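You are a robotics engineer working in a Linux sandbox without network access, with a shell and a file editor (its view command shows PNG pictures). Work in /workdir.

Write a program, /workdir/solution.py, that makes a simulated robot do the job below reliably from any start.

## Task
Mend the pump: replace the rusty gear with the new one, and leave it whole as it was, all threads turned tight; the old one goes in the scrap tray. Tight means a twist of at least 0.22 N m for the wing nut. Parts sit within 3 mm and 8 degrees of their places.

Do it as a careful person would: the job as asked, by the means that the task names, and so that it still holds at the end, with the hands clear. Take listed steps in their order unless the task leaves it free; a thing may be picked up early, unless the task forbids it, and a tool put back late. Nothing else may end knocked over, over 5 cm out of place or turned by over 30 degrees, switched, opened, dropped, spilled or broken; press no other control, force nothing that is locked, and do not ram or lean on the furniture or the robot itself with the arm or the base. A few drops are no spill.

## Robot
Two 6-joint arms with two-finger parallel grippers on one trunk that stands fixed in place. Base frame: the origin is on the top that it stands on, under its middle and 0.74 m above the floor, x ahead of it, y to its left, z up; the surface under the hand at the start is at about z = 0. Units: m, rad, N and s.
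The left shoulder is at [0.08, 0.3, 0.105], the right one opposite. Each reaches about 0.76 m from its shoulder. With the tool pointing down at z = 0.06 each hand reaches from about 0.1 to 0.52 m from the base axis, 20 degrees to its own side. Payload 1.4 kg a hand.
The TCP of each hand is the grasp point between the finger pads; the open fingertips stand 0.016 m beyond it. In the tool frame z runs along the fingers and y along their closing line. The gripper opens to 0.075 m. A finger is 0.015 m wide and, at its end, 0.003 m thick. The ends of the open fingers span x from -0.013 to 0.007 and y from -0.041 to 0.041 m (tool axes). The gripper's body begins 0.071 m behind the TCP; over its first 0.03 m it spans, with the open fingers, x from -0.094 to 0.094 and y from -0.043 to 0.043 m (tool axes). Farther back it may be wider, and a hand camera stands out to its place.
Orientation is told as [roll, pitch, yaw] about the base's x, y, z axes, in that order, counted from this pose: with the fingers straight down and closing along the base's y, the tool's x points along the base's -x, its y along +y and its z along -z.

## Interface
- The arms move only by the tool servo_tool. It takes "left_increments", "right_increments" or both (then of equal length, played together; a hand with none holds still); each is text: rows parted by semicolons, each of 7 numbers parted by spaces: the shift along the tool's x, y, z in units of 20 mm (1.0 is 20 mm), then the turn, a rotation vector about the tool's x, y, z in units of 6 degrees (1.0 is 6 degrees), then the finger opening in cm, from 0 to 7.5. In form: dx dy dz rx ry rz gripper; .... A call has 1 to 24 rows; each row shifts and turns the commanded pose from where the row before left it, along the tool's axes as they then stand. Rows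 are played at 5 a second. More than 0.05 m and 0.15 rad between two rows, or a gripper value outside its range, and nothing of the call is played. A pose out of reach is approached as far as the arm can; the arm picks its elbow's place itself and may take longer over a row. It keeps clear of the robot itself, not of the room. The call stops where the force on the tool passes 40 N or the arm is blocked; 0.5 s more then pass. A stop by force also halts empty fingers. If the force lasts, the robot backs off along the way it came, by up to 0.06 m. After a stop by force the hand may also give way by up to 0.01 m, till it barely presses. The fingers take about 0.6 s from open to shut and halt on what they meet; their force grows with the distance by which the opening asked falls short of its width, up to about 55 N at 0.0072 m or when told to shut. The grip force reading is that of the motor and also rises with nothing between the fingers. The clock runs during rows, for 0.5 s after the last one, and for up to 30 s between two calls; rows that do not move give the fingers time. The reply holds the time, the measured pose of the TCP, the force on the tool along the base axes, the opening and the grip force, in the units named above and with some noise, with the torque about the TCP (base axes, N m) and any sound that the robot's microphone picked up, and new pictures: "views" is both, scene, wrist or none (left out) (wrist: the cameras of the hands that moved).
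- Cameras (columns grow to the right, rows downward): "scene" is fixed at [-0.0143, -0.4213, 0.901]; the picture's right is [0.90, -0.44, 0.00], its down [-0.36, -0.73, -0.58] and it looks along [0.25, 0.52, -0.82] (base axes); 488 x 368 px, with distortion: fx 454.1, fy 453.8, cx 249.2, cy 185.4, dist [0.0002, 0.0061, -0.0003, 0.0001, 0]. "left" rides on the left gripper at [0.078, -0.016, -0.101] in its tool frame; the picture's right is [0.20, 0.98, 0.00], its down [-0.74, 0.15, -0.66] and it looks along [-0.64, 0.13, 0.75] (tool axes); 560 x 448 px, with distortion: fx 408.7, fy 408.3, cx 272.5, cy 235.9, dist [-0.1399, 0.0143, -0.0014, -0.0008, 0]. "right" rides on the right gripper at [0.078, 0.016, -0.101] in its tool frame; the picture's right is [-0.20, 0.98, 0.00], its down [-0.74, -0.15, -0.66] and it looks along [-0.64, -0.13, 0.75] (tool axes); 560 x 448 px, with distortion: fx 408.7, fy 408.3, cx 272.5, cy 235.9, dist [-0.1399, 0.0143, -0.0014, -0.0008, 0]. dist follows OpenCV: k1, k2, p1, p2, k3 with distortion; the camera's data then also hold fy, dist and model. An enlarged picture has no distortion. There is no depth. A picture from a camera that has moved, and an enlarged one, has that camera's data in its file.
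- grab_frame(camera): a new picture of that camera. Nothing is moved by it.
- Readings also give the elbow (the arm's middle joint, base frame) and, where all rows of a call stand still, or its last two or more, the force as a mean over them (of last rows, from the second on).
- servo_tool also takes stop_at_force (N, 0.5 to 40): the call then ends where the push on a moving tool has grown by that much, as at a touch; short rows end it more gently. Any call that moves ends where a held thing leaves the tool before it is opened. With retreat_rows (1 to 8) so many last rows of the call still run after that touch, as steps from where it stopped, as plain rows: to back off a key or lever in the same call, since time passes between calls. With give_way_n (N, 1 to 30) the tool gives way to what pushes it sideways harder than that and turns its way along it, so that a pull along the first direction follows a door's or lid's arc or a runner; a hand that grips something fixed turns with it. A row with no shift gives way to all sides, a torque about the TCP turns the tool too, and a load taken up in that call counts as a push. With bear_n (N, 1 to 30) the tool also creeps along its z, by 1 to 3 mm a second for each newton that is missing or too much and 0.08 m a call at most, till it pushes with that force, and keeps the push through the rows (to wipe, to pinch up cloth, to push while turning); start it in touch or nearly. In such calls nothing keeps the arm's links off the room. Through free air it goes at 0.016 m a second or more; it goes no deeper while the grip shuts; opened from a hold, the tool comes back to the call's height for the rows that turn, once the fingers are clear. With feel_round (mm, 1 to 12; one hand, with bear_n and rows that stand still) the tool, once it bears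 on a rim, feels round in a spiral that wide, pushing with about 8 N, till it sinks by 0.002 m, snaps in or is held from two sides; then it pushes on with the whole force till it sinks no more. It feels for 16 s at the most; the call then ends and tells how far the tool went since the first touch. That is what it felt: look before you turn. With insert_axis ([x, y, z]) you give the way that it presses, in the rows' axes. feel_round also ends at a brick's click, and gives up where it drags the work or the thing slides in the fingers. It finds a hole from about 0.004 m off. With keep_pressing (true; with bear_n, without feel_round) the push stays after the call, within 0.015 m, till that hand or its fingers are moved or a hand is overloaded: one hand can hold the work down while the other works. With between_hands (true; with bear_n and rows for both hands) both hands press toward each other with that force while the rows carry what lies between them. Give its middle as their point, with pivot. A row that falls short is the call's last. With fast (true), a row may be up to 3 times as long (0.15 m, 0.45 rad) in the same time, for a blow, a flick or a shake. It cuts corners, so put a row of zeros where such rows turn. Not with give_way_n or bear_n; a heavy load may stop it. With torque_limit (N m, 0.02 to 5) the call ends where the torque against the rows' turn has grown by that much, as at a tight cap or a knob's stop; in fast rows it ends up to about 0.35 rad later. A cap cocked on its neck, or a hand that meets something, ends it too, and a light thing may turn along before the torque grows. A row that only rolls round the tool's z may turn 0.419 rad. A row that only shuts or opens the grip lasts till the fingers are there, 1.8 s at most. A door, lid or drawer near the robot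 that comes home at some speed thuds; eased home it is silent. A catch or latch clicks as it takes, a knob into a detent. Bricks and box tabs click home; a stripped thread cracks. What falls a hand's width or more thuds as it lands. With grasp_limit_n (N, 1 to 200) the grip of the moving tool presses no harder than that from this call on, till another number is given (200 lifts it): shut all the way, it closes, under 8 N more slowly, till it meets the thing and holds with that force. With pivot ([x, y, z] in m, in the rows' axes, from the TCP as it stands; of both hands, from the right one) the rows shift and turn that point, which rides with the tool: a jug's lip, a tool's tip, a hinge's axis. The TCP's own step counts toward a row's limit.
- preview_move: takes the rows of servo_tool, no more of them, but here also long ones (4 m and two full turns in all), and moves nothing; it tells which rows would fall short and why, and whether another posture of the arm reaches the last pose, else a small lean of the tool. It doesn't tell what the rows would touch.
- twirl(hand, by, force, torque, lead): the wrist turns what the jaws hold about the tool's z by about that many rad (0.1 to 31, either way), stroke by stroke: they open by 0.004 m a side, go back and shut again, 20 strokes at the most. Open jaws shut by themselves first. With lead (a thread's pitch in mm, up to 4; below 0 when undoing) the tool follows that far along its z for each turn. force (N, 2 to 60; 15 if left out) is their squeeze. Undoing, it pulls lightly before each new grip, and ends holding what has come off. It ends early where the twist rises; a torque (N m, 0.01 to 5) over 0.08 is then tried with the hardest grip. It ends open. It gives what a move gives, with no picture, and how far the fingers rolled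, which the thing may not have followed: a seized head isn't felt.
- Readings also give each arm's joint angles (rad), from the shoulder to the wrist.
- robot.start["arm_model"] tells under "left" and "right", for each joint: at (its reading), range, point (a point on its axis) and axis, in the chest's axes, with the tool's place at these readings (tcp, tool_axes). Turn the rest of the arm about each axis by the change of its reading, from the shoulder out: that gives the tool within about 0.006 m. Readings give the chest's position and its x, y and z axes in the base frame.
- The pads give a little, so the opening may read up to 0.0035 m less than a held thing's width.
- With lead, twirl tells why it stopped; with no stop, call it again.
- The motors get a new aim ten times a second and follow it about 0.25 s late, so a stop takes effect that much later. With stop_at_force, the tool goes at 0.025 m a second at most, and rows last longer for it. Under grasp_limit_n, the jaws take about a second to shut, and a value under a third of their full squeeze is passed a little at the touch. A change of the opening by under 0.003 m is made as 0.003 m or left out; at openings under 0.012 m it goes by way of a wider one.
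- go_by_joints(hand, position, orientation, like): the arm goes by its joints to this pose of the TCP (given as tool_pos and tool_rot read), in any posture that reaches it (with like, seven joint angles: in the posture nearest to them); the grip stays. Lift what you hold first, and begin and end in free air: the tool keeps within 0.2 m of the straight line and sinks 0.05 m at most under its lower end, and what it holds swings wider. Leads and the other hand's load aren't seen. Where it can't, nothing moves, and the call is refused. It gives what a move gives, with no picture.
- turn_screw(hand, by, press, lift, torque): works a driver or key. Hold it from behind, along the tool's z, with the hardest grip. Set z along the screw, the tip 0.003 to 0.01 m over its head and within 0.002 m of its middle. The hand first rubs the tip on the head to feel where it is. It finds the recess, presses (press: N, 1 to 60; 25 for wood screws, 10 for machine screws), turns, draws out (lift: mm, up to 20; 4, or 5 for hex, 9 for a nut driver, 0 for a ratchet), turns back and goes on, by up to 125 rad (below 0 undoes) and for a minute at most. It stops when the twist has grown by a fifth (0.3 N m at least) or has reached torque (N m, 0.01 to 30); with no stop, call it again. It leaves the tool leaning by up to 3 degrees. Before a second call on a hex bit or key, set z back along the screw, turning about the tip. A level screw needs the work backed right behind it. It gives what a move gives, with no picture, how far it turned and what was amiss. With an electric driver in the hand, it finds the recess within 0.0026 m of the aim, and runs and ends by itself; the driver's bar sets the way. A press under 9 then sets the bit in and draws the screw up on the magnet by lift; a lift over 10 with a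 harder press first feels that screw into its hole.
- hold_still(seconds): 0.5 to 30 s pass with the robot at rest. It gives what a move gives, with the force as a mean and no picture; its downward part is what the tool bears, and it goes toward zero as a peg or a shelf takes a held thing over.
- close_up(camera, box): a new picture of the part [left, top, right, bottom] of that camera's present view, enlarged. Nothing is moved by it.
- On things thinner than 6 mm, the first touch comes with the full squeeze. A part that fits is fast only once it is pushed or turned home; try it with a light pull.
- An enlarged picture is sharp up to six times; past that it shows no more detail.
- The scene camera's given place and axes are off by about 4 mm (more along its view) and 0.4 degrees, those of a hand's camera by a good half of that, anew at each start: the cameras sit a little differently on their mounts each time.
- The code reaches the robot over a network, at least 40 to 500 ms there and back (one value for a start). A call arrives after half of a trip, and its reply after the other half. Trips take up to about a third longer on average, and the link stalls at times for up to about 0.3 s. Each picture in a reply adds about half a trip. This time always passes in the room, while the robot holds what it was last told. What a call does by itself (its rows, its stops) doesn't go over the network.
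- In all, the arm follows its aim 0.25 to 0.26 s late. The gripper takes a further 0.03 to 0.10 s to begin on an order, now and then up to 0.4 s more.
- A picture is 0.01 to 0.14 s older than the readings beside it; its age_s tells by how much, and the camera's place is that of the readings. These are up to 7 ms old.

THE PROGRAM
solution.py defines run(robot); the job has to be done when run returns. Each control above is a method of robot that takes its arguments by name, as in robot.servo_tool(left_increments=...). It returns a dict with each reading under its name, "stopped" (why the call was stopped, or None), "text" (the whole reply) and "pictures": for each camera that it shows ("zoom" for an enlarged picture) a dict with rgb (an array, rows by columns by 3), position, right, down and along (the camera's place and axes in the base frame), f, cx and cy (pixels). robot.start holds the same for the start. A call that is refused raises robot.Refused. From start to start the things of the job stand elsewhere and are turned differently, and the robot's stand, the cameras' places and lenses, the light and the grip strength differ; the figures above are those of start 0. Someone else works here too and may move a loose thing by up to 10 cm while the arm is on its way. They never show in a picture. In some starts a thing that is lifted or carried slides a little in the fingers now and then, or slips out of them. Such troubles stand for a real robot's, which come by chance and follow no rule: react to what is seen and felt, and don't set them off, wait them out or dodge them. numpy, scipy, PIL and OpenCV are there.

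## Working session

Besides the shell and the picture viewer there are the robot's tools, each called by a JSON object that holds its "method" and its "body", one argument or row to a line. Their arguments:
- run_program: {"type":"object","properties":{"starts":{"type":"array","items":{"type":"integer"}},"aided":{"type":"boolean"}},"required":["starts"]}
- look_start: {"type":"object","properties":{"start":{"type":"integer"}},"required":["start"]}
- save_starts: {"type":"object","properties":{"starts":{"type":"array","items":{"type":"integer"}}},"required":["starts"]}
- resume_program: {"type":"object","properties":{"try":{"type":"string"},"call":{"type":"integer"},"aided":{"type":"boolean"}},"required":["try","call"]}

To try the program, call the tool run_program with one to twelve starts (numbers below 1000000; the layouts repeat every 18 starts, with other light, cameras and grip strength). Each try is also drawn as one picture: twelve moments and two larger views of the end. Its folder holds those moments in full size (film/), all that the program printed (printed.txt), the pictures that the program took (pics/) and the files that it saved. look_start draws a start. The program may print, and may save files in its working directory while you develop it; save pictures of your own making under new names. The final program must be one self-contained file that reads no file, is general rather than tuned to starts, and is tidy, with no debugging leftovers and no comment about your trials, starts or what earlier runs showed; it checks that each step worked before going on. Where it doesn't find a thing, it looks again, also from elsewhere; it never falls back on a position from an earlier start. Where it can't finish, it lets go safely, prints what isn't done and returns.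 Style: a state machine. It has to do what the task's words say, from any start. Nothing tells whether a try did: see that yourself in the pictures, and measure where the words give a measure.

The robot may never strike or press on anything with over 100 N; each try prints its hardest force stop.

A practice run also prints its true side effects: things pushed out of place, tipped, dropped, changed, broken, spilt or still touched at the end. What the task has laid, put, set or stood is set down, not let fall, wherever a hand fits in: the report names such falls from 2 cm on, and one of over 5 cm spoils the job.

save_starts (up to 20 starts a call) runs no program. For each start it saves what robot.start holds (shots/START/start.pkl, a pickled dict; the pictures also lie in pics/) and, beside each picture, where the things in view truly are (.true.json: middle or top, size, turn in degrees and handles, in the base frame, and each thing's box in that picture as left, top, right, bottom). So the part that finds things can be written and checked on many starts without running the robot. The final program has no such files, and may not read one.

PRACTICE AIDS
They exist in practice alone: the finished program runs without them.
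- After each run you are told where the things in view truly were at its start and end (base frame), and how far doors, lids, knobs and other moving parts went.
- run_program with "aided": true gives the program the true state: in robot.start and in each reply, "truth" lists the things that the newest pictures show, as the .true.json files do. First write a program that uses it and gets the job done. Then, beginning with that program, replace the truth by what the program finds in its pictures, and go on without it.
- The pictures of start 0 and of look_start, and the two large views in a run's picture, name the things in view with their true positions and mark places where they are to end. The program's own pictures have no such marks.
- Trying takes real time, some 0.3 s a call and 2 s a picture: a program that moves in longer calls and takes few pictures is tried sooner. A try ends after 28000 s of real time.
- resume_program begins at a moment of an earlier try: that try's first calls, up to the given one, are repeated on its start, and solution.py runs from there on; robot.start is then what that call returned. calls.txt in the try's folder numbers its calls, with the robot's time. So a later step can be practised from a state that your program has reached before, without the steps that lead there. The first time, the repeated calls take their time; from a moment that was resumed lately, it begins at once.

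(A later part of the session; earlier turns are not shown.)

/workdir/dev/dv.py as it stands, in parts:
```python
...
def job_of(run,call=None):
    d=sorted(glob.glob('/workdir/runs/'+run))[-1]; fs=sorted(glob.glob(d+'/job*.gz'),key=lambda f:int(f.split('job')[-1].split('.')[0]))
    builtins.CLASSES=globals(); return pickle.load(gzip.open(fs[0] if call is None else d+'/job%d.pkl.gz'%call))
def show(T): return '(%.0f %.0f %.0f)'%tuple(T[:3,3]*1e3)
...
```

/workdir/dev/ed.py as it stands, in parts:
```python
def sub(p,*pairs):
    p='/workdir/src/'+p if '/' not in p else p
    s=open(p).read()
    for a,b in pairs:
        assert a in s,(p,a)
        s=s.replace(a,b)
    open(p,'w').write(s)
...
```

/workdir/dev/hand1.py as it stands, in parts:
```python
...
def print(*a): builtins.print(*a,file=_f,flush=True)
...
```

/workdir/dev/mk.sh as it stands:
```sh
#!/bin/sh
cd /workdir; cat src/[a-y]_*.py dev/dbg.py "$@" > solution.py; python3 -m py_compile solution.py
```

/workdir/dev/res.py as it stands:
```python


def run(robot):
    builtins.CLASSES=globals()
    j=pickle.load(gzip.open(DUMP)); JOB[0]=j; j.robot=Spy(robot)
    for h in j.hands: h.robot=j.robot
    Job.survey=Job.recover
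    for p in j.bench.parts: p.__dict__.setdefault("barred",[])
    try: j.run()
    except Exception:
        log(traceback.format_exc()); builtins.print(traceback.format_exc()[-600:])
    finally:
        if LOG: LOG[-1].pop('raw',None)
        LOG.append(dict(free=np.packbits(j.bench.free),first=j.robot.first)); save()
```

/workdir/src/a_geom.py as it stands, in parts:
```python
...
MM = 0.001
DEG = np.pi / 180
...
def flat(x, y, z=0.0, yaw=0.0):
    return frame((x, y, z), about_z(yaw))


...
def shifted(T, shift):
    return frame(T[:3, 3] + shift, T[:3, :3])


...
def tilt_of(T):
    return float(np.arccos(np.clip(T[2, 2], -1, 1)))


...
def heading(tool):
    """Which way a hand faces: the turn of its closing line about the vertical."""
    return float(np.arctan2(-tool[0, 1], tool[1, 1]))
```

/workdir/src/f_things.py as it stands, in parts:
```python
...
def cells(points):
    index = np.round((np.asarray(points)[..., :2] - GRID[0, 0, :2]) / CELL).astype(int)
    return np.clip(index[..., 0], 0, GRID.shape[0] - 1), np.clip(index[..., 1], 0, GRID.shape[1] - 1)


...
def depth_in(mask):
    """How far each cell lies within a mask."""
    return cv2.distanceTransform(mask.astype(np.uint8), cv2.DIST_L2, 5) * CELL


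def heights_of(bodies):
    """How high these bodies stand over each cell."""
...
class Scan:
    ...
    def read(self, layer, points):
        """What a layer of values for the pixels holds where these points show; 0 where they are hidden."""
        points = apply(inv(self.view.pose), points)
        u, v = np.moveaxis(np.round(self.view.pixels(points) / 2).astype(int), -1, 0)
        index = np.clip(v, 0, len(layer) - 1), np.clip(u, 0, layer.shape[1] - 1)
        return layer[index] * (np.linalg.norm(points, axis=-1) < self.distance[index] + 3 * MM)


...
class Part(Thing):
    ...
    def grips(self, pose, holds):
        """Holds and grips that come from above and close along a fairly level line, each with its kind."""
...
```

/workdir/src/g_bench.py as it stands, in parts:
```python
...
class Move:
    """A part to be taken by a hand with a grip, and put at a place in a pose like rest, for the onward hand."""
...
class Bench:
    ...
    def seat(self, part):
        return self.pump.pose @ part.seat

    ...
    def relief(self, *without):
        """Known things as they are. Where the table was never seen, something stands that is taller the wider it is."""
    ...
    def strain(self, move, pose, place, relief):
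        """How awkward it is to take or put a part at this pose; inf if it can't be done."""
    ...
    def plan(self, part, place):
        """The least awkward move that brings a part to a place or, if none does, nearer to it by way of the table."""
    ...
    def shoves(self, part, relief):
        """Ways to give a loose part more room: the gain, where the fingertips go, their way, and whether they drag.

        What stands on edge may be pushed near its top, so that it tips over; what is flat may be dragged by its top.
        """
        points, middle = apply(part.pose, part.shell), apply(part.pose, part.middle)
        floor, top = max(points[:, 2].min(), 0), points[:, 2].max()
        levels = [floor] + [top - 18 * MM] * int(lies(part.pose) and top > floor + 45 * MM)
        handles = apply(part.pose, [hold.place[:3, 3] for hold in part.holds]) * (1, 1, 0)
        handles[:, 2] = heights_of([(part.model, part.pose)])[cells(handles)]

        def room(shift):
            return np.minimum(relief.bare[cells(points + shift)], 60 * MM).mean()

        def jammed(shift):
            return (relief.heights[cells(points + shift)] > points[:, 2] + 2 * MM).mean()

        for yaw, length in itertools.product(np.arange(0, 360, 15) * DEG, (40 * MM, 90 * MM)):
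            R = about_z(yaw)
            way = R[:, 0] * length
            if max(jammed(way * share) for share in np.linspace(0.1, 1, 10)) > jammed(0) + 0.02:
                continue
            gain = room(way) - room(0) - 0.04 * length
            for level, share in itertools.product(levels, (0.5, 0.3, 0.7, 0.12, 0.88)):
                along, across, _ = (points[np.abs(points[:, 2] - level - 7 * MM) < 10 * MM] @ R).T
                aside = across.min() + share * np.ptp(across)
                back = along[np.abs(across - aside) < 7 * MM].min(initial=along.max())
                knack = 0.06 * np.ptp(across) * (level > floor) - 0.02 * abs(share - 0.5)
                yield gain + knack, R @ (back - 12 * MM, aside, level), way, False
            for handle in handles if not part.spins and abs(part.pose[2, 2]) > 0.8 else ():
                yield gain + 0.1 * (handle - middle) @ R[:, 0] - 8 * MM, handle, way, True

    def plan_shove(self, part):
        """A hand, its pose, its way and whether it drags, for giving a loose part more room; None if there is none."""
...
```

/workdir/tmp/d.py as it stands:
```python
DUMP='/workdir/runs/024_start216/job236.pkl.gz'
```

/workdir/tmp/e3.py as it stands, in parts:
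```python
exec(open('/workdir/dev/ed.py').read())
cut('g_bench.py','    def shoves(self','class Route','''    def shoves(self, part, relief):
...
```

View /workdir/tmp/rel.png

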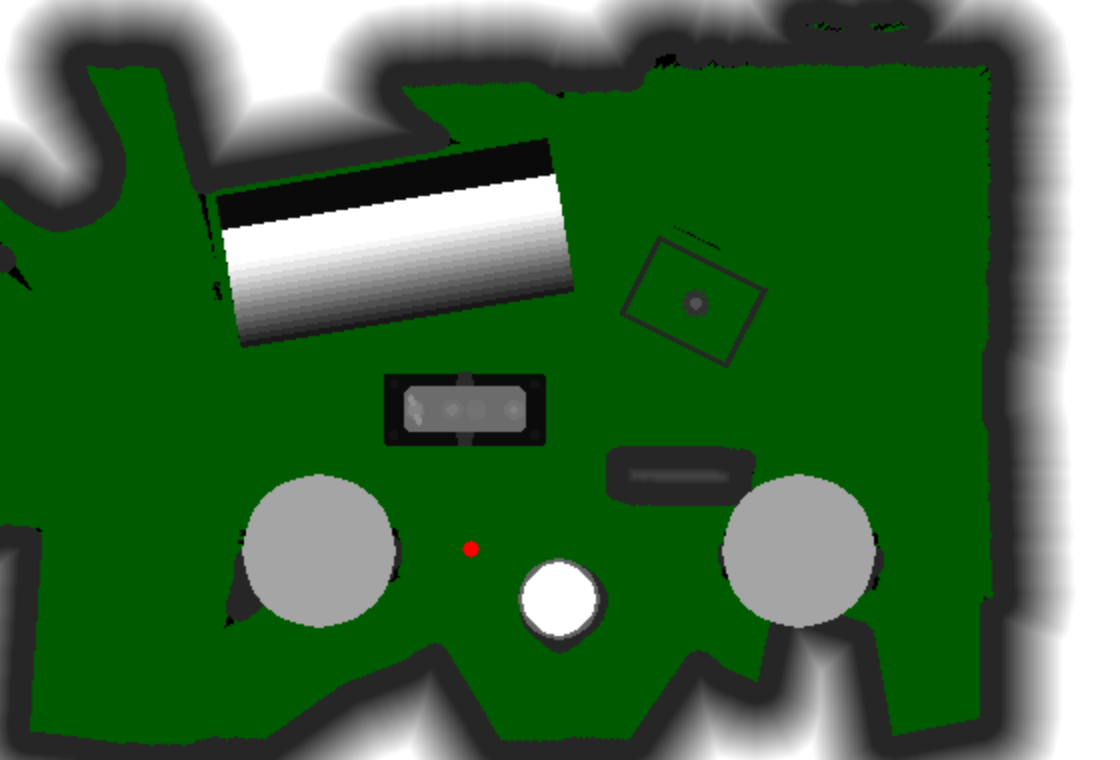

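```bash
cd /workdir; cp -r src src_bak8; cat dev/ed.py; cat > tmp/e30.py <<'E'
exec(open('/workdir/dev/ed.py').read())
f='src/g_bench.py'
sub(f,'''        def room(shift):
            return np.minimum(relief.bare[cells(points + shift)], 60 * MM).mean()
''','''        def room(shift):
            under = cells(points + shift)
            return (np.minimum(relief.bare[under], 60 * MM) + 0.2 * np.minimum(airy[under], 0.15)).mean()

        def grippable(pose):
            return any(self.strain(Move(part, hand, hold, grip), pose, 'table', relief) < np.inf
                       for _, hold, grip in list(part.grips(pose, part.holds))[::1 + 6 * part.round]
                       for hand in self.hands)
''')
sub(f,'''        handles[:, 2] = heights_of([(part.model, part.pose)])[cells(handles)]
''','''        handles[:, 2] = heights_of([(part.model, part.pose)])[cells(handles)]
        airy = depth_in(relief.heights < 70 * MM)
''')
sub(f,'''            gain = room(way) - room(0) - 0.04 * length
''','''            gain = room(way) - room(0) - 0.04 * length + 20 * MM * grippable(shifted(part.pose, way))
''')
E
python3 tmp/e30.py; cat > tmp/p11.py <<'E'
exec(open('/workdir/dev/dv.py').read())
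j=job_of('027_start216',332); B=j.bench; p=j.part
def pl(p):
    t=time.time(); r=B.plan_shove(p); print('  ',show(p.pose),r and (r[0].side,show(r[1]),round(heading(r[1])/DEG),round(tilt_of(r[1])/DEG),r[2]*1e3,r[3]),'%.1fs'%(time.time()-t)); return r
for pos,tum,yaw in (((78.4,68.1),1,168),((-44.5,107.3),3,141),((7,144),3,-161),((23.7,121.8),1,-177),((49.6,124.3),1,156)):
    p.pose=flat(pos[0]*MM,pos[1]*MM,0,yaw*DEG)@p.rests[tum]; p.place='table'; p.foiled=[]; p.barred=[]
    for k in range(4):
        if B.plan(p,'pump'): print('   plan at',show(p.pose)); break
        r=pl(p)
        if not r: break
        p.pose=shifted(p.pose,r[2]*0.8)
    print()
for run,call in (('024_start216',241),('026_start216',22),('023_start203',414)):
    j=job_of(run,call); B=j.bench; p=B.plate if '216' in run else j.part; p.barred=[]; print(p.name); pl(p)
j=job_of('027_start216',332); B=j.bench
for p in (B.washers[0],B.new):
  for tum in (0,1):
    p.pose=flat(0.03,0.07)@p.rests[tum]; p.place='table'; p.barred=[]; j.part.pose=flat(0.3,-0.4); print(p.name,bool(B.plan(p,'pump'))); pl(p); p.pose=B.seat(p); p.place='pump'
E
OMP_NUM_THREADS=1 python3 tmp/p11.py
```

```text
def sub(p,*pairs):
    p='/workdir/src/'+p if '/' not in p else p
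    s=open(p).read()
    for a,b in pairs:
        assert a in s,(p,a)
        s=s.replace(a,b)
    open(p,'w').write(s)
def cut(p,a,b,new):
    p='/workdir/src/'+p if '/' not in p else p
    s=open(p).read(); i=s.index(a); j=s.index(b,i); open(p,'w').write(s[:i]+new+s[j:])
   (76 58 8) ('left', '(87 45 18)', -60, 180, array([-10.3528,  38.637 ,   0.    ]), False) 1.3s
   (68 89 8) ('left', '(49 123 18)', 0, 180, array([ 28.2843, -28.2843,   0.    ]), False) 1.1s
   (91 66 8) ('left', '(82 102 18)', -30, 180, array([ 20.   , -34.641,   0.   ]), False) 1.1s
   plan at (107 39 8)

   (-50 100 11) ('left', '(-73 101 19)', -150, 162, array([38.637 , 10.3528,  0.    ]), False) 0.9s
   (-19 109 11) ('left', '(-36 105 18)', 180, 180, array([34.641, 20.   ,  0.   ]), False) 0.5s
   (8 125 11) ('left', '(-12 146 18)', 180, 180, array([ 34.641, -20.   ,   0.   ]), False) 0.5s
   (36 109 11) ('left', '(63 94 18)', -30, 180, array([-28.2843,  28.2843,   0.    ]), False) 0.9s

   (10 136 11) ('left', '(-15 160 18)', 150, 180, array([ 34.641, -20.   ,   0.   ]), False) 0.4s
   (38 120 11) ('left', '(13 144 18)', 0, 180, array([ 34.641, -20.   ,   0.   ]), False) 0.6s
   (65 104 11) ('left', '(41 128 18)', 0, 180, array([ 34.641, -20.   ,   0.   ]), False) 0.9s
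   plan at (93 88 11)

   (24 112 8) ('left', '(-7 131 18)', 150, 180, array([ 38.637 , -10.3528,   0.    ]), False) 0.6s
   (55 103 8) ('left', '(28 131 18)', 0, 180, array([ 34.641, -20.   ,   0.   ]), False) 0.9s
   (83 87 8) ('left', '(65 119 18)', 0, 180, array([ 28.2843, -28.2843,   0.    ]), False) 1.1s
   plan at (105 65 8)

   (45 115 8) ('left', '(28 148 18)', 0, 180, array([ 28.2843, -28.2843,   0.    ]), False) 0.7s
   (68 92 8) ('left', '(51 125 18)', 0, 180, array([ 28.2843, -28.2843,   0.    ]), False) 1.1s
   (91 70 8) ('left', '(81 108 18)', -30, 180, array([ 20.   , -34.641,   0.   ]), False) 1.0s
   (107 42 8) ('left', '(107 78 18)', -30, 180, array([ 10.3528, -38.637 ,   0.    ]), False) 0.9s

wear plate
   (87 176 29) ('left', '(152 234 57)', -30, 180, array([-20.   , -34.641,   0.   ]), False) 4.6s
wear plate
   (149 146 6) ('left', '(156 96 38)', -60, 180, array([-28.2843, -28.2843,   0.    ]), True) 3.3s
wing nut
   (302 193 0) ('left', '(328 178 18)', 0, 180, array([-77.9423,  45.    ,   0.    ]), False) 1.3s
washer False
   (30 70 0) None 18.8s
washer False
   (26 70 11) None 13.4s
new gear False
   (30 70 0) None 10.0s
new gear False
   (-3 70 17) None 11.7sTraceback (most recent call last):
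  File "/workdir/tmp/e30.py", line 3, in <module>
    sub(f,'''        def room(shift):
    ~~~^^^^^^^^^^^^^^^^^^^^^^^^^^^^^^
                return np.minimum(relief.bare[cells(points + shift)], 60 * MM).mean()
                ^^^^^^^^^^^^^^^^^^^^^^^^^^^^^^^^^^^^^^^^^^^^^^^^^^^^^^^^^^^^^^^^^^^^^
    ...<7 lines>...
                           for hand in self.hands)
                           ^^^^^^^^^^^^^^^^^^^^^^^
    ''')
    ^^^^
  File "<string>", line 5, in sub
ValueError: too many values to unpack (expected 2)
```

```bash
cd /workdir; python3 - <<'E'
s=open('tmp/e30.py').read()
s=s.replace("f='src/g_bench.py'","f='src/g_bench.py'\n_s=sub\ndef sub(f,a,b): _s(f,(a,b))")
open('tmp/e30.py','w').write(s)
E
python3 tmp/e30.py; OMP_NUM_THREADS=1 python3 tmp/p11.py
```

```text
   (76 58 8) ('right', '(58 81 18)', 150, 146, array([ 34.641, -20.   ,   0.   ]), False) 3.3s
   plan at (104 42 8)

   (-50 100 11) ('left', '(-73 101 19)', -150, 162, array([38.637 , 10.3528,  0.    ]), False) 3.6s
   (-19 109 11) ('left', '(-36 105 18)', 180, 180, array([34.641, 20.   ,  0.   ]), False) 2.6s
   (8 125 11) ('left', '(-13 140 18)', 150, 180, array([ 86.9333, -23.2937,   0.    ]), False) 1.2s
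   plan at (78 106 11)

   (10 136 11) ('left', '(-15 160 18)', 150, 180, array([ 77.9423, -45.    ,   0.    ]), False) 1.1s
   (72 100 11) ('left', '(36 101 19)', 150, 162, array([38.637 , 10.3528,  0.    ]), False) 1.3s
   plan at (103 108 11)

   (24 112 8) ('left', '(-7 131 18)', 150, 180, array([ 86.9333, -23.2937,   0.    ]), False) 1.2s
   plan at (94 93 8)

   (45 115 8) ('left', '(32 151 18)', 0, 180, array([ 63.6396, -63.6396,   0.    ]), False) 1.1s
   plan at (96 64 8)

wear plate
   (87 176 29) ('left', '(152 234 57)', -30, 180, array([-20.   , -34.641,   0.   ]), False) 2.9s
wear plate
   (149 146 6) ('left', '(156 96 38)', -60, 180, array([-45.    , -77.9423,   0.    ]), True) 1.4s
wing nut
   (302 193 0) ('left', '(328 178 18)', 0, 180, array([-77.9423,  45.    ,   0.    ]), False) 2.5s
washer False
   (30 70 0) None 17.9s
washer False
   (26 70 11) None 11.7s
new gear False
   (30 70 0) None 14.4s
new gear False
   (-3 70 17) None 10.2s
```

```bash
cd /workdir; head -3 runs/027_start216/calls.txt | cut -c1-150; wc -l runs/027_start216/calls.txt; grep -n " 1231\.\| 1230\." runs/027_start216/calls.txt | cut -c1-150; echo "DUMP='/workdir/runs/027_start216/job223.pkl.gz'" > tmp/d.py; ./dev/mk.sh dev/res.py tmp/d.py; python3 tmp/unused.py; awk 'length>120' src/*.py
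```

```text
1 0.4 s grab_frame
2 5.0 s servo_tool
3 9.8 s servo_tool
576 runs/027_start216/calls.txt
459:459 1230.8 s servo_tool
never loaded ['_', '__len__']
model_at {'pose'}
2292 [(120, 0), (125, 0), (130, 0), (135, 0), (140, 0)]
```

{"method": "resume_program", "body": {
  "try": "027_start216",
  "call": 459
}}

```text
start 216: the program ran to its end; ended at 1747 s after 181 calls; force stops 0; side effects: none; picture: runs/028_start216/film.png
truly, at the start (base frame, m): drive gear middle [0.24, 0.135, 0.058], turned -90.0 degrees; new gear middle [0.066, -0.141, 0.033], turned -76.0 degrees; wear plate middle [0.24, 0.12, 0.059], turned -90.0 degrees; pump cover middle [0.24, 0.12, 0.077], turned -90.0 degrees; thick washer middle [0.24, 0.182, 0.089], turned -90.0 degrees; thick washer middle [0.24, 0.058, 0.089], turned -90.0 degrees; wing nut middle [0.24, 0.182, 0.104], turned -90.0 degrees; wing nut middle [0.24, 0.058, 0.104], turned -90.0 degrees; scrap top [0.377, -0.161, 0.004], turned -117.0 degrees; pump leaflet middle [0.447, 0.208, 0.133], turned -81.0 degrees; scrap tray middle [0.377, -0.161, 0.018], turned -117.0 degrees; gear block middle [0.16, -0.145, 0.013], turned -90.0 degrees; wiper roll middle [0.54, 0.62, 0.095], turned -90.0 degrees
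truly, at the end (base frame, m): drive gear middle [0.24, 0.135, 0.058], turned -90.0 degrees; new gear middle [0.24, 0.105, 0.05], turned -143.0 degrees; wear plate middle [0.158, 0.129, 0.004], turned -93.0 degrees; pump cover middle [0.243, 0.441, 0.014], turned 38.0 degrees; thick washer middle [0.144, -0.016, 0.004], turned -106.0 degrees; wing nut middle [0.277, 0.331, 0.008], turned 16.0 degrees; wing nut middle [0.295, 0.379, 0.008], turned 115.0 degrees; rusty gear middle [0.375, -0.166, 0.037], turned -141.0 degrees; scrap top [0.377, -0.16, 0.004], turned -117.0 degrees; gear block middle [0.16, -0.145, 0.013], turned -90.0 degrees; pump leaflet middle [0.447, 0.208, 0.133], turned -81.0 degrees; scrap tray middle [0.377, -0.16, 0.018], turned -117.0 degrees; wiper roll middle [0.54, 0.62, 0.095], turned -90.0 degrees
wing nut: it had to be pushed
wing nut: something is in the way of putting it down
wing nut: the wing nut is not where it was
wing nut: it had to be pushed
wing nut: the fingers met something on the way down
wing nut: the wing nut is not where it was
wing nut: the wing nut is not where it was
wing nut: it had to be pushed
wing nut: the fingers met something on the way down
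wing nut: something is in the way of putting it down
wing nut: something is in the way of putting it down
wing nut: something is in the way of putting it down
wing nut: it slipped out of the fingers
wing nut: no hand can move it
wing nut: no hand can move it
wing nut: no hand can move it
Not done: bring the wing nut to the pump.
```

```bash
cd /workdir; grep -c Traceback runs/028_start216/log.txt; grep -v "^ #" runs/028_start216/log.txt | cut -c1-140 | head -70; ./dev/mk.sh; tail -5 solution.py
```

```text
0
RECOVER wing nut  
CHOOSE wing nut  
SEARCH wing nut  
    sight False 0.29/540 [0.0 0.0 0.0 0.0 0.0 0.0]
    sight False 0.35/597 [0.0 0.0 0.0 0.0 0.0 0.0]
    sight False 0.34/137 [0.0 0.0 0.0 0.0 0.0 0.0]
    seek wing nut [69.2 66.1 8.0] y-177.8 t90.0 T90 9.7s
CHOOSE wing nut  
SHOVE wing nut  
    sight True 0.44/272 [-0.5 0.7 -0.0 0.2 -0.0 0.3]
WEIGH wing nut   it had to be pushed
RECOVER wing nut  
CHOOSE wing nut  
SEARCH wing nut  
    sight False 0.27/518 [0.0 0.0 0.0 0.0 0.0 0.0]
    sight True 0.44/84 [0.3 0.8 -0.3 0.2 -0.1 0.1]
    seek wing nut [104.8 27.1 11.4] y170.7 t62.0 T118 10.2s
CHOOSE wing nut  
APPROACH wing nut table 
    spot wing nut 0.36/165 [-0.1 -1.1 0.0 -0.0 0.0 0.2]
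    spot wing nut 0.38/132 [1.1 0.0 0.0 0.1 -0.0 -0.1]
TAKE wing nut table 
    spot wing nut 0.33/132 [-1.0 -0.2 -0.4 0.1 -0.0 -1.1]
LIFT wing nut table 
    inhand 0.34/98 0.41/120 [-1.2 -0.7 1.2 6.7 8.8 -1.7] 
CARRY wing nut table 
SET_DOWN wing nut table 
    inhand 0.50/120 0.64/128 [1.7 0.1 -0.5 4.3 6.9 -2.0] 
WEIGH wing nut table  something is in the way of putting it down
RECOVER wing nut table 
CARRY wing nut table 
SET_DOWN wing nut table 
    inhand 0.53/126 0.56/124 [-0.2 0.0 -0.5 1.7 -0.2 -1.0] 
RELEASE wing nut table 
    spot wing nut 0.12/162 [-4.8 11.5 0.0 -0.0 0.0 11.5]
WEIGH wing nut table  the wing nut is not where it was
RECOVER wing nut table 
CHOOSE wing nut table 
SEARCH wing nut table 
    sight False 0.24/482 [0.0 0.0 0.0 0.0 0.0 0.0]
    sight False 0.63/21 [0.0 0.0 0.0 0.0 0.0 0.0]
    sight False 0.28/491 [0.0 0.0 0.0 0.0 0.0 0.0]
    seek wing nut [293.7 308.7 11.4] y22.6 t62.0 T118 2.1s
CHOOSE wing nut table 
SHOVE wing nut  
    sight True 0.46/407 [0.3 -0.2 0.6 -0.1 0.2 0.1]
WEIGH wing nut   it had to be pushed
RECOVER wing nut  
CHOOSE wing nut  
SEARCH wing nut  
    sight False 0.33/347 [0.0 0.0 0.0 0.0 0.0 0.0]
    sight False 0.00/0 [0.0 0.0 0.0 0.0 0.0 0.0]
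    sight False 0.28/522 [0.0 0.0 0.0 0.0 0.0 0.0]
    seek wing nut [283.1 270.7 11.4] y-3.3 t62.0 T118 3.4s
CHOOSE wing nut  
APPROACH wing nut table 
    spot wing nut 0.66/133 [1.3 0.2 0.0 -0.0 -0.0 2.8]
    spot wing nut 0.59/172 [-0.2 0.7 0.0 -0.0 0.0 0.7]
TAKE wing nut table 
    spot wing nut 0.63/184 [0.3 -0.5 -0.8 -0.2 -0.2 0.1]
LIFT wing nut table 
    inhand 0.63/196 0.64/200 [0.0 0.3 0.3 -0.8 -0.0 1.2] 
CARRY wing nut table 
SET_DOWN wing nut table 
    inhand 0.64/193 0.65/165 [-0.3 0.4 -0.1 0.6 -0.2 -0.8] 
RELEASE wing nut table 
    spot wing nut 0.57/170 [-0.8 0.1 0.0 0.0 -0.0 -2.9]
CHOOSE wing nut table 
APPROACH wing nut table 
    spot wing nut 0.41/165 [1.2 -2.9 0.0 0.0 0.0 1.6]
        log(traceback.format_exc()); builtins.print(traceback.format_exc()[-600:])
    finally:
        if LOG: LOG[-1].pop('raw',None)
        if hasattr(j,'bench'): LOG.append(dict(free=np.packbits(j.bench.free),first=j.robot.first))
        save(); log('cpu',time.process_time())
```

View /workdir/runs/028_start216/film.png

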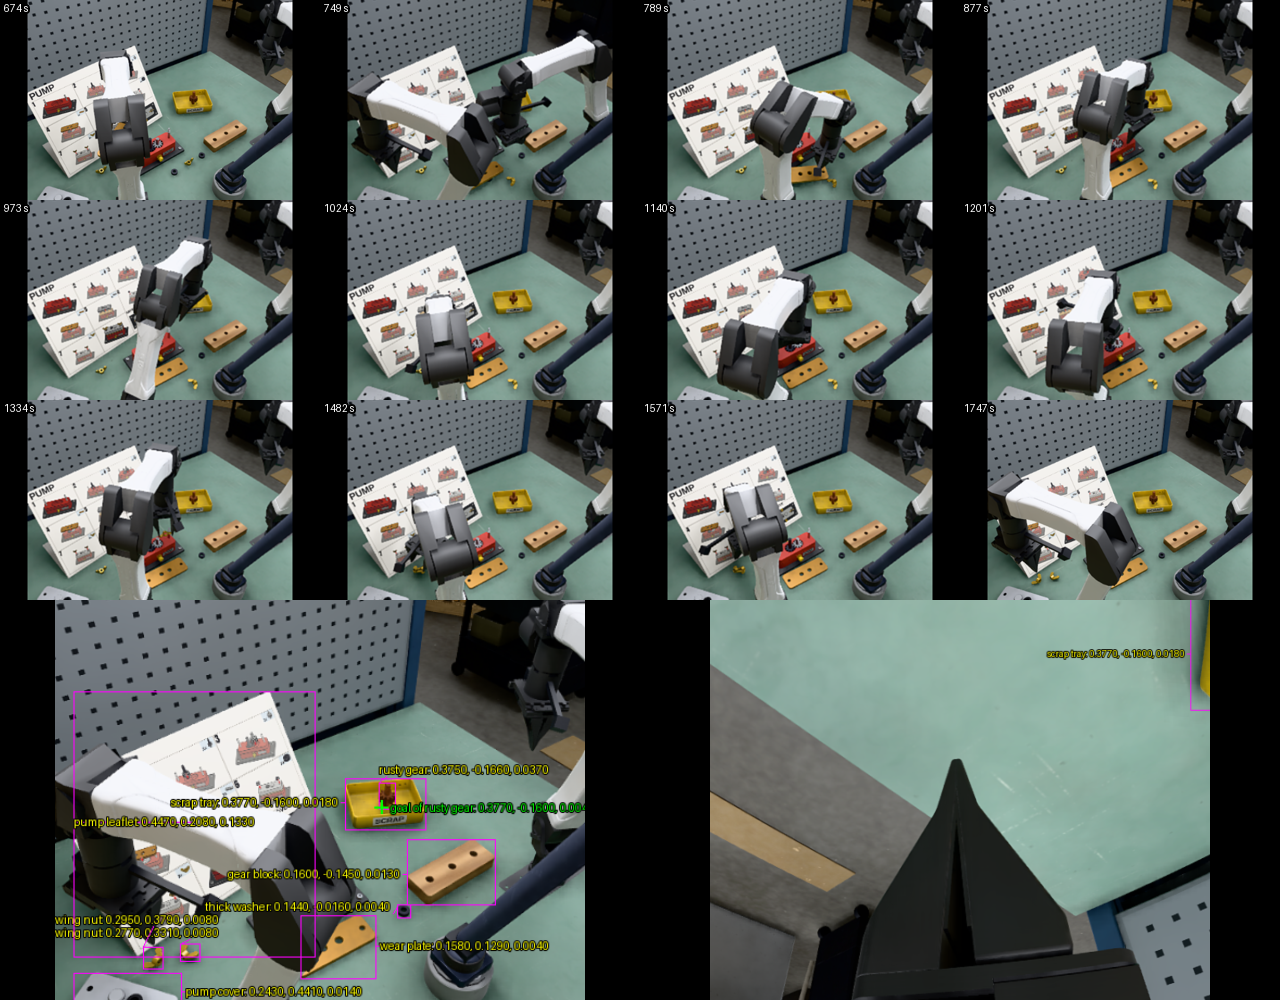

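{"method": "run_program", "body": {
  "starts": [300,301,302,303,304,305,306,307,308,309,310,311],
  "aided": false
}}

```text
start 300: the program ran to its end; ended at 1324 s after 484 calls; force stops 0; side effects: none; picture: runs/029_start300/film.png
truly, at the start (base frame, m): drive gear middle [0.34, 0.035, 0.058], turned -90.0 degrees; new gear middle [0.37, -0.225, 0.033], turned 119.0 degrees; wear plate middle [0.34, 0.02, 0.059], turned -90.0 degrees; pump cover middle [0.34, 0.02, 0.077], turned -90.0 degrees; thick washer middle [0.34, 0.082, 0.089], turned -90.0 degrees; thick washer middle [0.34, -0.042, 0.089], turned -90.0 degrees; wing nut middle [0.34, 0.082, 0.104], turned -90.0 degrees; wing nut middle [0.34, -0.042, 0.104], turned -90.0 degrees; scrap top [0.165, 0.014, 0.004], turned 122.0 degrees; gear block middle [0.26, -0.245, 0.013], turned -90.0 degrees; pump leaflet middle [0.55, 0.137, 0.133], turned -82.0 degrees; wiper roll middle [0.64, 0.52, 0.095], turned -90.0 degrees; scrap tray middle [0.165, 0.014, 0.018], turned 122.0 degrees
truly, at the end (base frame, m): drive gear middle [0.34, 0.035, 0.058], turned -90.0 degrees; wear plate middle [0.34, 0.02, 0.059], turned -90.0 degrees; pump cover middle [0.34, 0.02, 0.077], turned -90.0 degrees; thick washer middle [0.34, 0.083, 0.089], turned 180.0 degrees; thick washer middle [0.34, -0.042, 0.089], turned -80.0 degrees; wing nut middle [0.34, 0.082, 0.104], turned 19.0 degrees; wing nut middle [0.34, -0.042, 0.104], turned -79.0 degrees; rusty gear middle [0.163, 0.022, 0.037], turned -53.0 degrees; scrap top [0.165, 0.014, 0.004], turned 122.0 degrees; gear block middle [0.26, -0.245, 0.013], turned -90.0 degrees; scrap tray middle [0.165, 0.014, 0.018], turned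 122.0 degrees; pump leaflet middle [0.55, 0.137, 0.133], turned -82.0 degrees
The pump is mended, and the rusty gear is in the scrap tray.

start 301: the program ran to its end; ended at 1254 s after 464 calls; force stops 0; side effects: none; picture: runs/029_start301/film.png
truly, at the start (base frame, m): drive gear middle [0.336, 0.067, 0.058], turned -135.0 degrees; new gear middle [0.429, 0.023, 0.033], turned -29.0 degrees; wear plate middle [0.325, 0.057, 0.059], turned -135.0 degrees; pump cover middle [0.325, 0.057, 0.077], turned -135.0 degrees; thick washer middle [0.369, 0.1, 0.089], turned -135.0 degrees; thick washer middle [0.281, 0.013, 0.089], turned -135.0 degrees; wing nut middle [0.369, 0.1, 0.104], turned -135.0 degrees; wing nut middle [0.281, 0.013, 0.104], turned -135.0 degrees; scrap top [0.256, -0.12, 0.004], turned -4.0 degrees; scrap tray middle [0.256, -0.12, 0.018], turned -4.0 degrees; pump leaflet middle [0.534, -0.145, 0.133], turned -135.0 degrees
truly, at the end (base frame, m): drive gear middle [0.336, 0.067, 0.058], turned -135.0 degrees; wear plate middle [0.325, 0.057, 0.059], turned -135.0 degrees; pump cover middle [0.325, 0.057, 0.077], turned -135.0 degrees; thick washer middle [0.369, 0.1, 0.089], turned -131.0 degrees; thick washer middle [0.282, 0.013, 0.089], turned -123.0 degrees; wing nut middle [0.369, 0.1, 0.104], turned 22.0 degrees; wing nut middle [0.281, 0.013, 0.104], turned -4.0 degrees; rusty gear middle [0.255, -0.121, 0.037], turned -48.0 degrees; scrap top [0.256, -0.12, 0.004], turned -4.0 degrees; scrap tray middle [0.256, -0.12, 0.018], turned -4.0 degrees; gear block middle [0.081, -0.074, 0.013], turned -135.0 degrees; pump leaflet middle [0.534, -0.145, 0.133], turned -135.0 degrees
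The pump is mended, and the rusty gear is in the scrap tray.

start 302: the program ran to its end; ended at 1179 s after 452 calls; force stops 0; side effects: none; picture: runs/029_start302/film.png
truly, at the start (base frame, m): drive gear middle [0.29, 0.085, 0.058], turned -90.0 degrees; new gear middle [0.297, -0.082, 0.033], turned 160.0 degrees; wear plate middle [0.29, 0.07, 0.059], turned -90.0 degrees; pump cover middle [0.29, 0.07, 0.077], turned -90.0 degrees; thick washer middle [0.29, 0.132, 0.089], turned -90.0 degrees; thick washer middle [0.29, 0.008, 0.089], turned -90.0 degrees; wing nut middle [0.29, 0.132, 0.104], turned -90.0 degrees; wing nut middle [0.29, 0.008, 0.104], turned -90.0 degrees; scrap top [0.353, -0.206, 0.004], turned -92.0 degrees; pump leaflet middle [0.482, 0.18, 0.133], turned -88.0 degrees; scrap tray middle [0.353, -0.206, 0.018], turned -92.0 degrees; gear block middle [0.21, -0.195, 0.013], turned -90.0 degrees; wiper roll middle [0.59, 0.57, 0.095], turned -90.0 degrees
truly, at the end (base frame, m): drive gear middle [0.29, 0.085, 0.058], turned -90.0 degrees; wear plate middle [0.29, 0.07, 0.059], turned -90.0 degrees; pump cover middle [0.29, 0.07, 0.077], turned -90.0 degrees; thick washer middle [0.291, 0.008, 0.089], turned -132.0 degrees; wing nut middle [0.29, 0.132, 0.104], turned 23.0 degrees; wing nut middle [0.29, 0.008, 0.104], turned 3.0 degrees; rusty gear middle [0.352, -0.209, 0.037], turned -148.0 degrees; scrap top [0.356, -0.206, 0.004], turned -92.0 degrees; gear block middle [0.21, -0.195, 0.013], turned -90.0 degrees; scrap tray middle [0.356, -0.206, 0.018], turned -92.0 degrees; pump leaflet middle [0.482, 0.18, 0.133], turned -88.0 degrees; wiper roll middle [0.59, 0.57, 0.095], turned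 -90.0 degrees
The pump is mended, and the rusty gear is in the scrap tray.

start 303: the program ran to its end; ended at 1100 s after 484 calls; force stops 0; side effects: none; picture: runs/029_start303/film.png
truly, at the start (base frame, m): drive gear middle [0.34, 0.135, 0.058], turned -90.0 degrees; new gear middle [0.093, 0.064, 0.033], turned 132.0 degrees; wear plate middle [0.34, 0.12, 0.059], turned -90.0 degrees; pump cover middle [0.34, 0.12, 0.077], turned -90.0 degrees; thick washer middle [0.34, 0.182, 0.089], turned -90.0 degrees; thick washer middle [0.34, 0.058, 0.089], turned -90.0 degrees; wing nut middle [0.34, 0.182, 0.104], turned -90.0 degrees; wing nut middle [0.34, 0.058, 0.104], turned -90.0 degrees; scrap top [0.441, -0.138, 0.004], turned -111.0 degrees; pump leaflet middle [0.558, 0.209, 0.133], turned -103.0 degrees; scrap tray middle [0.441, -0.138, 0.018], turned -111.0 degrees; gear block middle [0.26, -0.145, 0.013], turned -90.0 degrees; wiper roll middle [0.64, 0.62, 0.095], turned -90.0 degrees
truly, at the end (base frame, m): drive gear middle [0.34, 0.135, 0.058], turned -90.0 degrees; wear plate middle [0.34, 0.12, 0.059], turned -90.0 degrees; pump cover middle [0.34, 0.12, 0.077], turned -90.0 degrees; thick washer middle [0.34, 0.182, 0.089], turned -98.0 degrees; thick washer middle [0.339, 0.058, 0.089], turned -113.0 degrees; wing nut middle [0.34, 0.182, 0.104], turned 35.0 degrees; wing nut middle [0.34, 0.058, 0.104], turned 14.0 degrees; rusty gear middle [0.446, -0.139, 0.037], turned -139.0 degrees; scrap top [0.442, -0.137, 0.004], turned -111.0 degrees; gear block middle [0.26, -0.145, 0.013], turned -90.0 degrees; scrap tray middle [0.442, -0.137, 0.018], turned -111.0 degrees; pump leaflet middle [0.558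, 0.209, 0.133], turned -103.0 degrees
The pump is mended, and the rusty gear is in the scrap tray.

start 304: the program ran to its end; ended at 905 s after 398 calls; force stops 0; side effects: none; picture: runs/029_start304/film.png
truly, at the start (base frame, m): drive gear middle [0.34, 0.135, 0.058], turned -90.0 degrees; new gear middle [0.105, 0.079, 0.033], turned 86.0 degrees; wear plate middle [0.34, 0.12, 0.059], turned -90.0 degrees; pump cover middle [0.34, 0.12, 0.077], turned -90.0 degrees; thick washer middle [0.34, 0.182, 0.089], turned -90.0 degrees; thick washer middle [0.34, 0.058, 0.089], turned -90.0 degrees; wing nut middle [0.34, 0.182, 0.104], turned -90.0 degrees; wing nut middle [0.34, 0.058, 0.104], turned -90.0 degrees; scrap top [0.438, -0.13, 0.004], turned -79.0 degrees; pump leaflet middle [0.543, 0.232, 0.133], turned -97.0 degrees; scrap tray middle [0.438, -0.13, 0.018], turned -79.0 degrees; gear block middle [0.26, -0.145, 0.013], turned -90.0 degrees; wiper roll middle [0.64, 0.62, 0.095], turned -90.0 degrees
truly, at the end (base frame, m): drive gear middle [0.34, 0.135, 0.058], turned -87.0 degrees; wear plate middle [0.34, 0.12, 0.059], turned -90.0 degrees; pump cover middle [0.34, 0.12, 0.077], turned -90.0 degrees; thick washer middle [0.34, 0.183, 0.089], turned 164.0 degrees; wing nut middle [0.286, 0.28, 0.007], turned -95.0 degrees; rusty gear middle [0.435, -0.133, 0.037], turned -141.0 degrees; scrap top [0.442, -0.128, 0.004], turned -79.0 degrees; pump leaflet middle [0.543, 0.232, 0.133], turned -97.0 degrees; gear block middle [0.26, -0.145, 0.013], turned -90.0 degrees; scrap tray middle [0.442, -0.128, 0.018], turned -79.0 degrees
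cover: it slipped out of the fingers
wing nut: it slipped out of the fingers
wing nut: it had to be pushed
wing nut: there is no room to put it down
wing nut: there is no room to put it down
wing nut: there is no room to put it down
wing nut: there is no room to put it down
wing nut: there is no room to put it down
wing nut: there is no room to put it down
wing nut: there is no room to put it down
wing nut: there is no room to put it down
wing nut: there is no room to put it down
wing nut: there is no room to put it down
wing nut: there is no room to put it down
wing nut: there is no room to put it down
wing nut: there is no room to put it down
wing nut: there is no room to put it down
Not done: bring the wing nut to the pump, bring the wing nut to the pump.

start 305: the program ran to its end; ended at 1335 s after 486 calls; force stops 0; side effects: none; picture: runs/029_start305/film.png
truly, at the start (base frame, m): drive gear middle [0.29, 0.085, 0.058], turned -90.0 degrees; new gear middle [0.385, -0.01, 0.033], turned 82.0 degrees; wear plate middle [0.29, 0.07, 0.059], turned -90.0 degrees; pump cover middle [0.29, 0.07, 0.077], turned -90.0 degrees; thick washer middle [0.29, 0.132, 0.089], turned -90.0 degrees; thick washer middle [0.29, 0.008, 0.089], turned -90.0 degrees; wing nut middle [0.29, 0.132, 0.104], turned -90.0 degrees; wing nut middle [0.29, 0.008, 0.104], turned -90.0 degrees; scrap tray middle [0.344, -0.18, 0.018], turned -111.0 degrees; gear block middle [0.21, -0.195, 0.013], turned -90.0 degrees; pump leaflet middle [0.586, -0.018, 0.133], turned -92.0 degrees; wiper roll middle [0.59, 0.57, 0.095], turned -90.0 degrees
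truly, at the end (base frame, m): drive gear middle [0.29, 0.085, 0.058], turned -90.0 degrees; wear plate middle [0.29, 0.07, 0.059], turned -90.0 degrees; pump cover middle [0.29, 0.07, 0.077], turned -90.0 degrees; thick washer middle [0.289, 0.132, 0.089], turned -172.0 degrees; thick washer middle [0.29, 0.008, 0.089], turned 82.0 degrees; wing nut middle [0.29, 0.132, 0.104], turned 20.0 degrees; wing nut middle [0.29, 0.008, 0.104], turned -4.0 degrees; rusty gear middle [0.344, -0.183, 0.037], turned -2.0 degrees; scrap top [0.344, -0.18, 0.004], turned -111.0 degrees; gear block middle [0.21, -0.195, 0.013], turned -90.0 degrees; scrap tray middle [0.344, -0.18, 0.018], turned -111.0 degrees; wiper roll middle [0.59, 0.57, 0.095], turned -90.0 degrees
The pump is mended, and the rusty gear is in the scrap tray.

start 306: the program ran to its end; ended at 1195 s after 467 calls; force stops 0; side effects: none; picture: runs/029_start306/film.png
truly, at the start (base frame, m): drive gear middle [0.24, 0.135, 0.058], turned -90.0 degrees; new gear middle [0.066, -0.141, 0.033], turned -76.0 degrees; wear plate middle [0.24, 0.12, 0.059], turned -90.0 degrees; pump cover middle [0.24, 0.12, 0.077], turned -90.0 degrees; thick washer middle [0.24, 0.182, 0.089], turned -90.0 degrees; thick washer middle [0.24, 0.058, 0.089], turned -90.0 degrees; wing nut middle [0.24, 0.182, 0.104], turned -90.0 degrees; wing nut middle [0.24, 0.058, 0.104], turned -90.0 degrees; scrap top [0.377, -0.161, 0.004], turned -117.0 degrees; pump leaflet middle [0.447, 0.208, 0.133], turned -81.0 degrees; scrap tray middle [0.377, -0.161, 0.018], turned -117.0 degrees; gear block middle [0.16, -0.145, 0.013], turned -90.0 degrees; wiper roll middle [0.54, 0.62, 0.095], turned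 -90.0 degrees
truly, at the end (base frame, m): drive gear middle [0.24, 0.135, 0.058], turned -90.0 degrees; wear plate middle [0.24, 0.12, 0.059], turned -90.0 degrees; pump cover middle [0.24, 0.12, 0.077], turned -90.0 degrees; thick washer middle [0.24, 0.182, 0.089], turned -115.0 degrees; thick washer middle [0.24, 0.058, 0.089], turned 163.0 degrees; wing nut middle [0.24, 0.182, 0.104], turned -160.0 degrees; wing nut middle [0.24, 0.058, 0.104], turned 3.0 degrees; rusty gear middle [0.381, -0.162, 0.037], turned -142.0 degrees; scrap top [0.379, -0.16, 0.004], turned -117.0 degrees; gear block middle [0.16, -0.145, 0.013], turned -90.0 degrees; pump leaflet middle [0.447, 0.208, 0.133], turned -81.0 degrees; scrap tray middle [0.379, -0.16, 0.018], turned -117.0 degrees; wiper roll middle [0.54, 0.62, 0.095], turned -90.0 degrees
new gear: the hand has no clear way
The pump is mended, and the rusty gear is in the scrap tray.

start 307: the program ran to its end; ended at 1349 s after 515 calls; force stops 0; side effects: none; picture: runs/029_start307/film.png
truly, at the start (base frame, m): drive gear middle [0.34, 0.135, 0.058], turned -90.0 degrees; new gear middle [0.252, 0.019, 0.033], turned 174.0 degrees; wear plate middle [0.34, 0.12, 0.059], turned -90.0 degrees; pump cover middle [0.34, 0.12, 0.077], turned -90.0 degrees; thick washer middle [0.34, 0.182, 0.089], turned -90.0 degrees; thick washer middle [0.34, 0.058, 0.089], turned -90.0 degrees; wing nut middle [0.34, 0.182, 0.104], turned -90.0 degrees; wing nut middle [0.34, 0.058, 0.104], turned -90.0 degrees; scrap top [0.41, -0.156, 0.004], turned -93.0 degrees; scrap tray middle [0.41, -0.156, 0.018], turned -93.0 degrees; gear block middle [0.26, -0.145, 0.013], turned -90.0 degrees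; pump leaflet middle [0.64, 0.008, 0.133], turned -88.0 degrees; wiper roll middle [0.64, 0.62, 0.095], turned -90.0 degrees
truly, at the end (base frame, m): drive gear middle [0.34, 0.135, 0.058], turned -90.0 degrees; wear plate middle [0.34, 0.12, 0.059], turned -90.0 degrees; pump cover middle [0.34, 0.12, 0.077], turned -90.0 degrees; thick washer middle [0.34, 0.182, 0.089], turned 169.0 degrees; thick washer middle [0.34, 0.058, 0.089], turned 64.0 degrees; wing nut middle [0.34, 0.182, 0.104], turned 32.0 degrees; wing nut middle [0.34, 0.058, 0.104], turned -161.0 degrees; rusty gear middle [0.415, -0.153, 0.037], turned -141.0 degrees; scrap top [0.412, -0.155, 0.004], turned -93.0 degrees; gear block middle [0.26, -0.145, 0.013], turned -90.0 degrees; scrap tray middle [0.412, -0.155, 0.018], turned -93.0 degrees
wear plate: it slipped out of the fingers
wear plate: it slipped out of the fingers
wear plate: it slipped out of the fingers
wing nut: the wing nut is not where it was
The pump is mended, and the rusty gear is in the scrap tray.

start 308: the program ran to its end; ended at 1182 s after 491 calls; force stops 0; side effects: none; picture: runs/029_start308/film.png
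truly, at the start (base frame, m): drive gear middle [0.34, 0.235, 0.058], turned -90.0 degrees; new gear middle [0.305, -0.041, 0.017], turned 69.0 degrees; wear plate middle [0.34, 0.22, 0.059], turned -90.0 degrees; pump cover middle [0.34, 0.22, 0.077], turned -90.0 degrees; thick washer middle [0.34, 0.282, 0.089], turned -90.0 degrees; thick washer middle [0.34, 0.158, 0.089], turned -90.0 degrees; wing nut middle [0.34, 0.282, 0.104], turned -90.0 degrees; wing nut middle [0.34, 0.158, 0.104], turned -90.0 degrees; scrap top [0.393, -0.015, 0.004], turned -77.0 degrees; pump leaflet middle [0.594, 0.219, 0.133], turned -85.0 degrees; scrap tray middle [0.393, -0.015, 0.018], turned -77.0 degrees; gear block middle [0.224, -0.052, 0.013], turned -101.0 degrees
truly, at the end (base frame, m): drive gear middle [0.34, 0.235, 0.058], turned -90.0 degrees; wear plate middle [0.34, 0.22, 0.059], turned -90.0 degrees; pump cover middle [0.34, 0.22, 0.077], turned -90.0 degrees; thick washer middle [0.34, 0.282, 0.089], turned -99.0 degrees; thick washer middle [0.34, 0.159, 0.089], turned 176.0 degrees; wing nut middle [0.34, 0.282, 0.104], turned 58.0 degrees; wing nut middle [0.34, 0.158, 0.104], turned 29.0 degrees; rusty gear middle [0.383, 0.006, 0.037], turned -25.0 degrees; scrap top [0.393, -0.015, 0.004], turned -77.0 degrees; gear block middle [0.223, -0.052, 0.013], turned -101.0 degrees; pump leaflet middle [0.594, 0.219, 0.133], turned -85.0 degrees; scrap tray middle [0.393, -0.015, 0.018], turned -77.0 degrees
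new gear: the new gear is not where it was
The pump is mended, and the rusty gear is in the scrap tray.

start 309: the program ran to its end; ended at 1183 s after 469 calls; force stops 0; side effects: none; picture: runs/029_start309/film.png
truly, at the start (base frame, m): new gear middle [0.186, 0.187, 0.033], turned 130.0 degrees; wear plate middle [0.34, 0.12, 0.059], turned -90.0 degrees; pump cover middle [0.34, 0.12, 0.077], turned -90.0 degrees; wing nut middle [0.34, 0.058, 0.104], turned -90.0 degrees; scrap top [0.421, -0.149, 0.004], turned -63.0 degrees; pump leaflet middle [0.552, 0.201, 0.133], turned -100.0 degrees; scrap tray middle [0.421, -0.149, 0.018], turned -63.0 degrees; gear block middle [0.26, -0.145, 0.013], turned -90.0 degrees; wiper roll middle [0.64, 0.62, 0.095], turned -90.0 degrees
truly, at the end (base frame, m): drive gear middle [0.34, 0.135, 0.058], turned -87.0 degrees; wear plate middle [0.34, 0.12, 0.059], turned -90.0 degrees; pump cover middle [0.34, 0.12, 0.077], turned -90.0 degrees; thick washer middle [0.341, 0.182, 0.089], turned -80.0 degrees; thick washer middle [0.34, 0.059, 0.089], turned -98.0 degrees; wing nut middle [0.34, 0.182, 0.104], turned 39.0 degrees; wing nut middle [0.34, 0.058, 0.104], turned 20.0 degrees; rusty gear middle [0.423, -0.148, 0.037], turned -140.0 degrees; scrap top [0.425, -0.148, 0.004], turned -63.0 degrees; gear block middle [0.26, -0.145, 0.013], turned -90.0 degrees; scrap tray middle [0.425, -0.148, 0.018], turned -63.0 degrees; pump leaflet middle [0.552, 0.201, 0.133], turned -100.0 degrees
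The pump is mended, and the rusty gear is in the scrap tray.

start 310: the program ran to its end; ended at 1051 s after 462 calls; force stops 0; side effects: none; picture: runs/029_start310/film.png
truly, at the start (base frame, m): new gear middle [0.161, 0.139, 0.033], turned 154.0 degrees; wear plate middle [0.34, 0.17, 0.059], turned -90.0 degrees; pump cover middle [0.34, 0.17, 0.077], turned -90.0 degrees; thick washer middle [0.34, 0.232, 0.089], turned -90.0 degrees; wing nut middle [0.34, 0.232, 0.104], turned -90.0 degrees; wing nut middle [0.34, 0.108, 0.104], turned -90.0 degrees; scrap top [0.404, -0.135, 0.004], turned -84.0 degrees; pump leaflet middle [0.576, 0.283, 0.133], turned -108.0 degrees; scrap tray middle [0.404, -0.135, 0.018], turned -84.0 degrees; gear block middle [0.26, -0.095, 0.013], turned -90.0 degrees; wiper roll middle [0.64, 0.67, 0.095], turned -90.0 degrees
truly, at the end (base frame, m): drive gear middle [0.34, 0.185, 0.058], turned -90.0 degrees; wear plate middle [0.34, 0.17, 0.059], turned -90.0 degrees; pump cover middle [0.34, 0.17, 0.077], turned -90.0 degrees; thick washer middle [0.34, 0.232, 0.089], turned -91.0 degrees; thick washer middle [0.34, 0.108, 0.089], turned 155.0 degrees; wing nut middle [0.34, 0.232, 0.104], turned 43.0 degrees; wing nut middle [0.34, 0.108, 0.104], turned 22.0 degrees; rusty gear middle [0.404, -0.109, 0.037], turned -33.0 degrees; scrap top [0.405, -0.135, 0.004], turned -84.0 degrees; gear block middle [0.26, -0.095, 0.013], turned -90.0 degrees; scrap tray middle [0.405, -0.135, 0.018], turned -84.0 degrees; pump leaflet middle [0.576, 0.283, 0.133], turned -108.0 degrees
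The pump is mended, and the rusty gear is in the scrap tray.

start 311: the program ran to its end; ended at 1170 s after 494 calls; force stops 0; side effects: none; picture: runs/029_start311/film.png
truly, at the start (base frame, m): drive gear middle [0.29, 0.085, 0.058], turned -90.0 degrees; new gear middle [0.172, 0.055, 0.033], turned 0.0 degrees; wear plate middle [0.29, 0.07, 0.059], turned -90.0 degrees; pump cover middle [0.29, 0.07, 0.077], turned -90.0 degrees; thick washer middle [0.29, 0.132, 0.089], turned -90.0 degrees; thick washer middle [0.29, 0.008, 0.089], turned -90.0 degrees; wing nut middle [0.29, 0.132, 0.104], turned -90.0 degrees; wing nut middle [0.29, 0.008, 0.104], turned -90.0 degrees; pump leaflet middle [0.509, 0.182, 0.133], turned -86.0 degrees; scrap tray middle [0.364, -0.15, 0.018], turned -100.0 degrees; gear block middle [0.21, -0.195, 0.013], turned -90.0 degrees; wiper roll middle [0.59, 0.57, 0.095], turned -90.0 degrees
truly, at the end (base frame, m): pump cover middle [0.29, 0.07, 0.077], turned -90.0 degrees; thick washer middle [0.29, 0.008, 0.089], turned 130.0 degrees; wing nut middle [0.29, 0.008, 0.104], turned -85.0 degrees; rusty gear middle [0.372, -0.15, 0.037], turned -138.0 degrees; scrap top [0.364, -0.15, 0.004], turned -100.0 degrees; gear block middle [0.21, -0.195, 0.013], turned -90.0 degrees; scrap tray middle [0.364, -0.15, 0.018], turned -100.0 degrees; pump leaflet middle [0.509, 0.182, 0.133], turned -86.0 degrees; wiper roll middle [0.59, 0.57, 0.095], turned -90.0 degrees
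washer: the washer is not where it was
The pump is mended, and the rusty gear is in the scrap tray.
```

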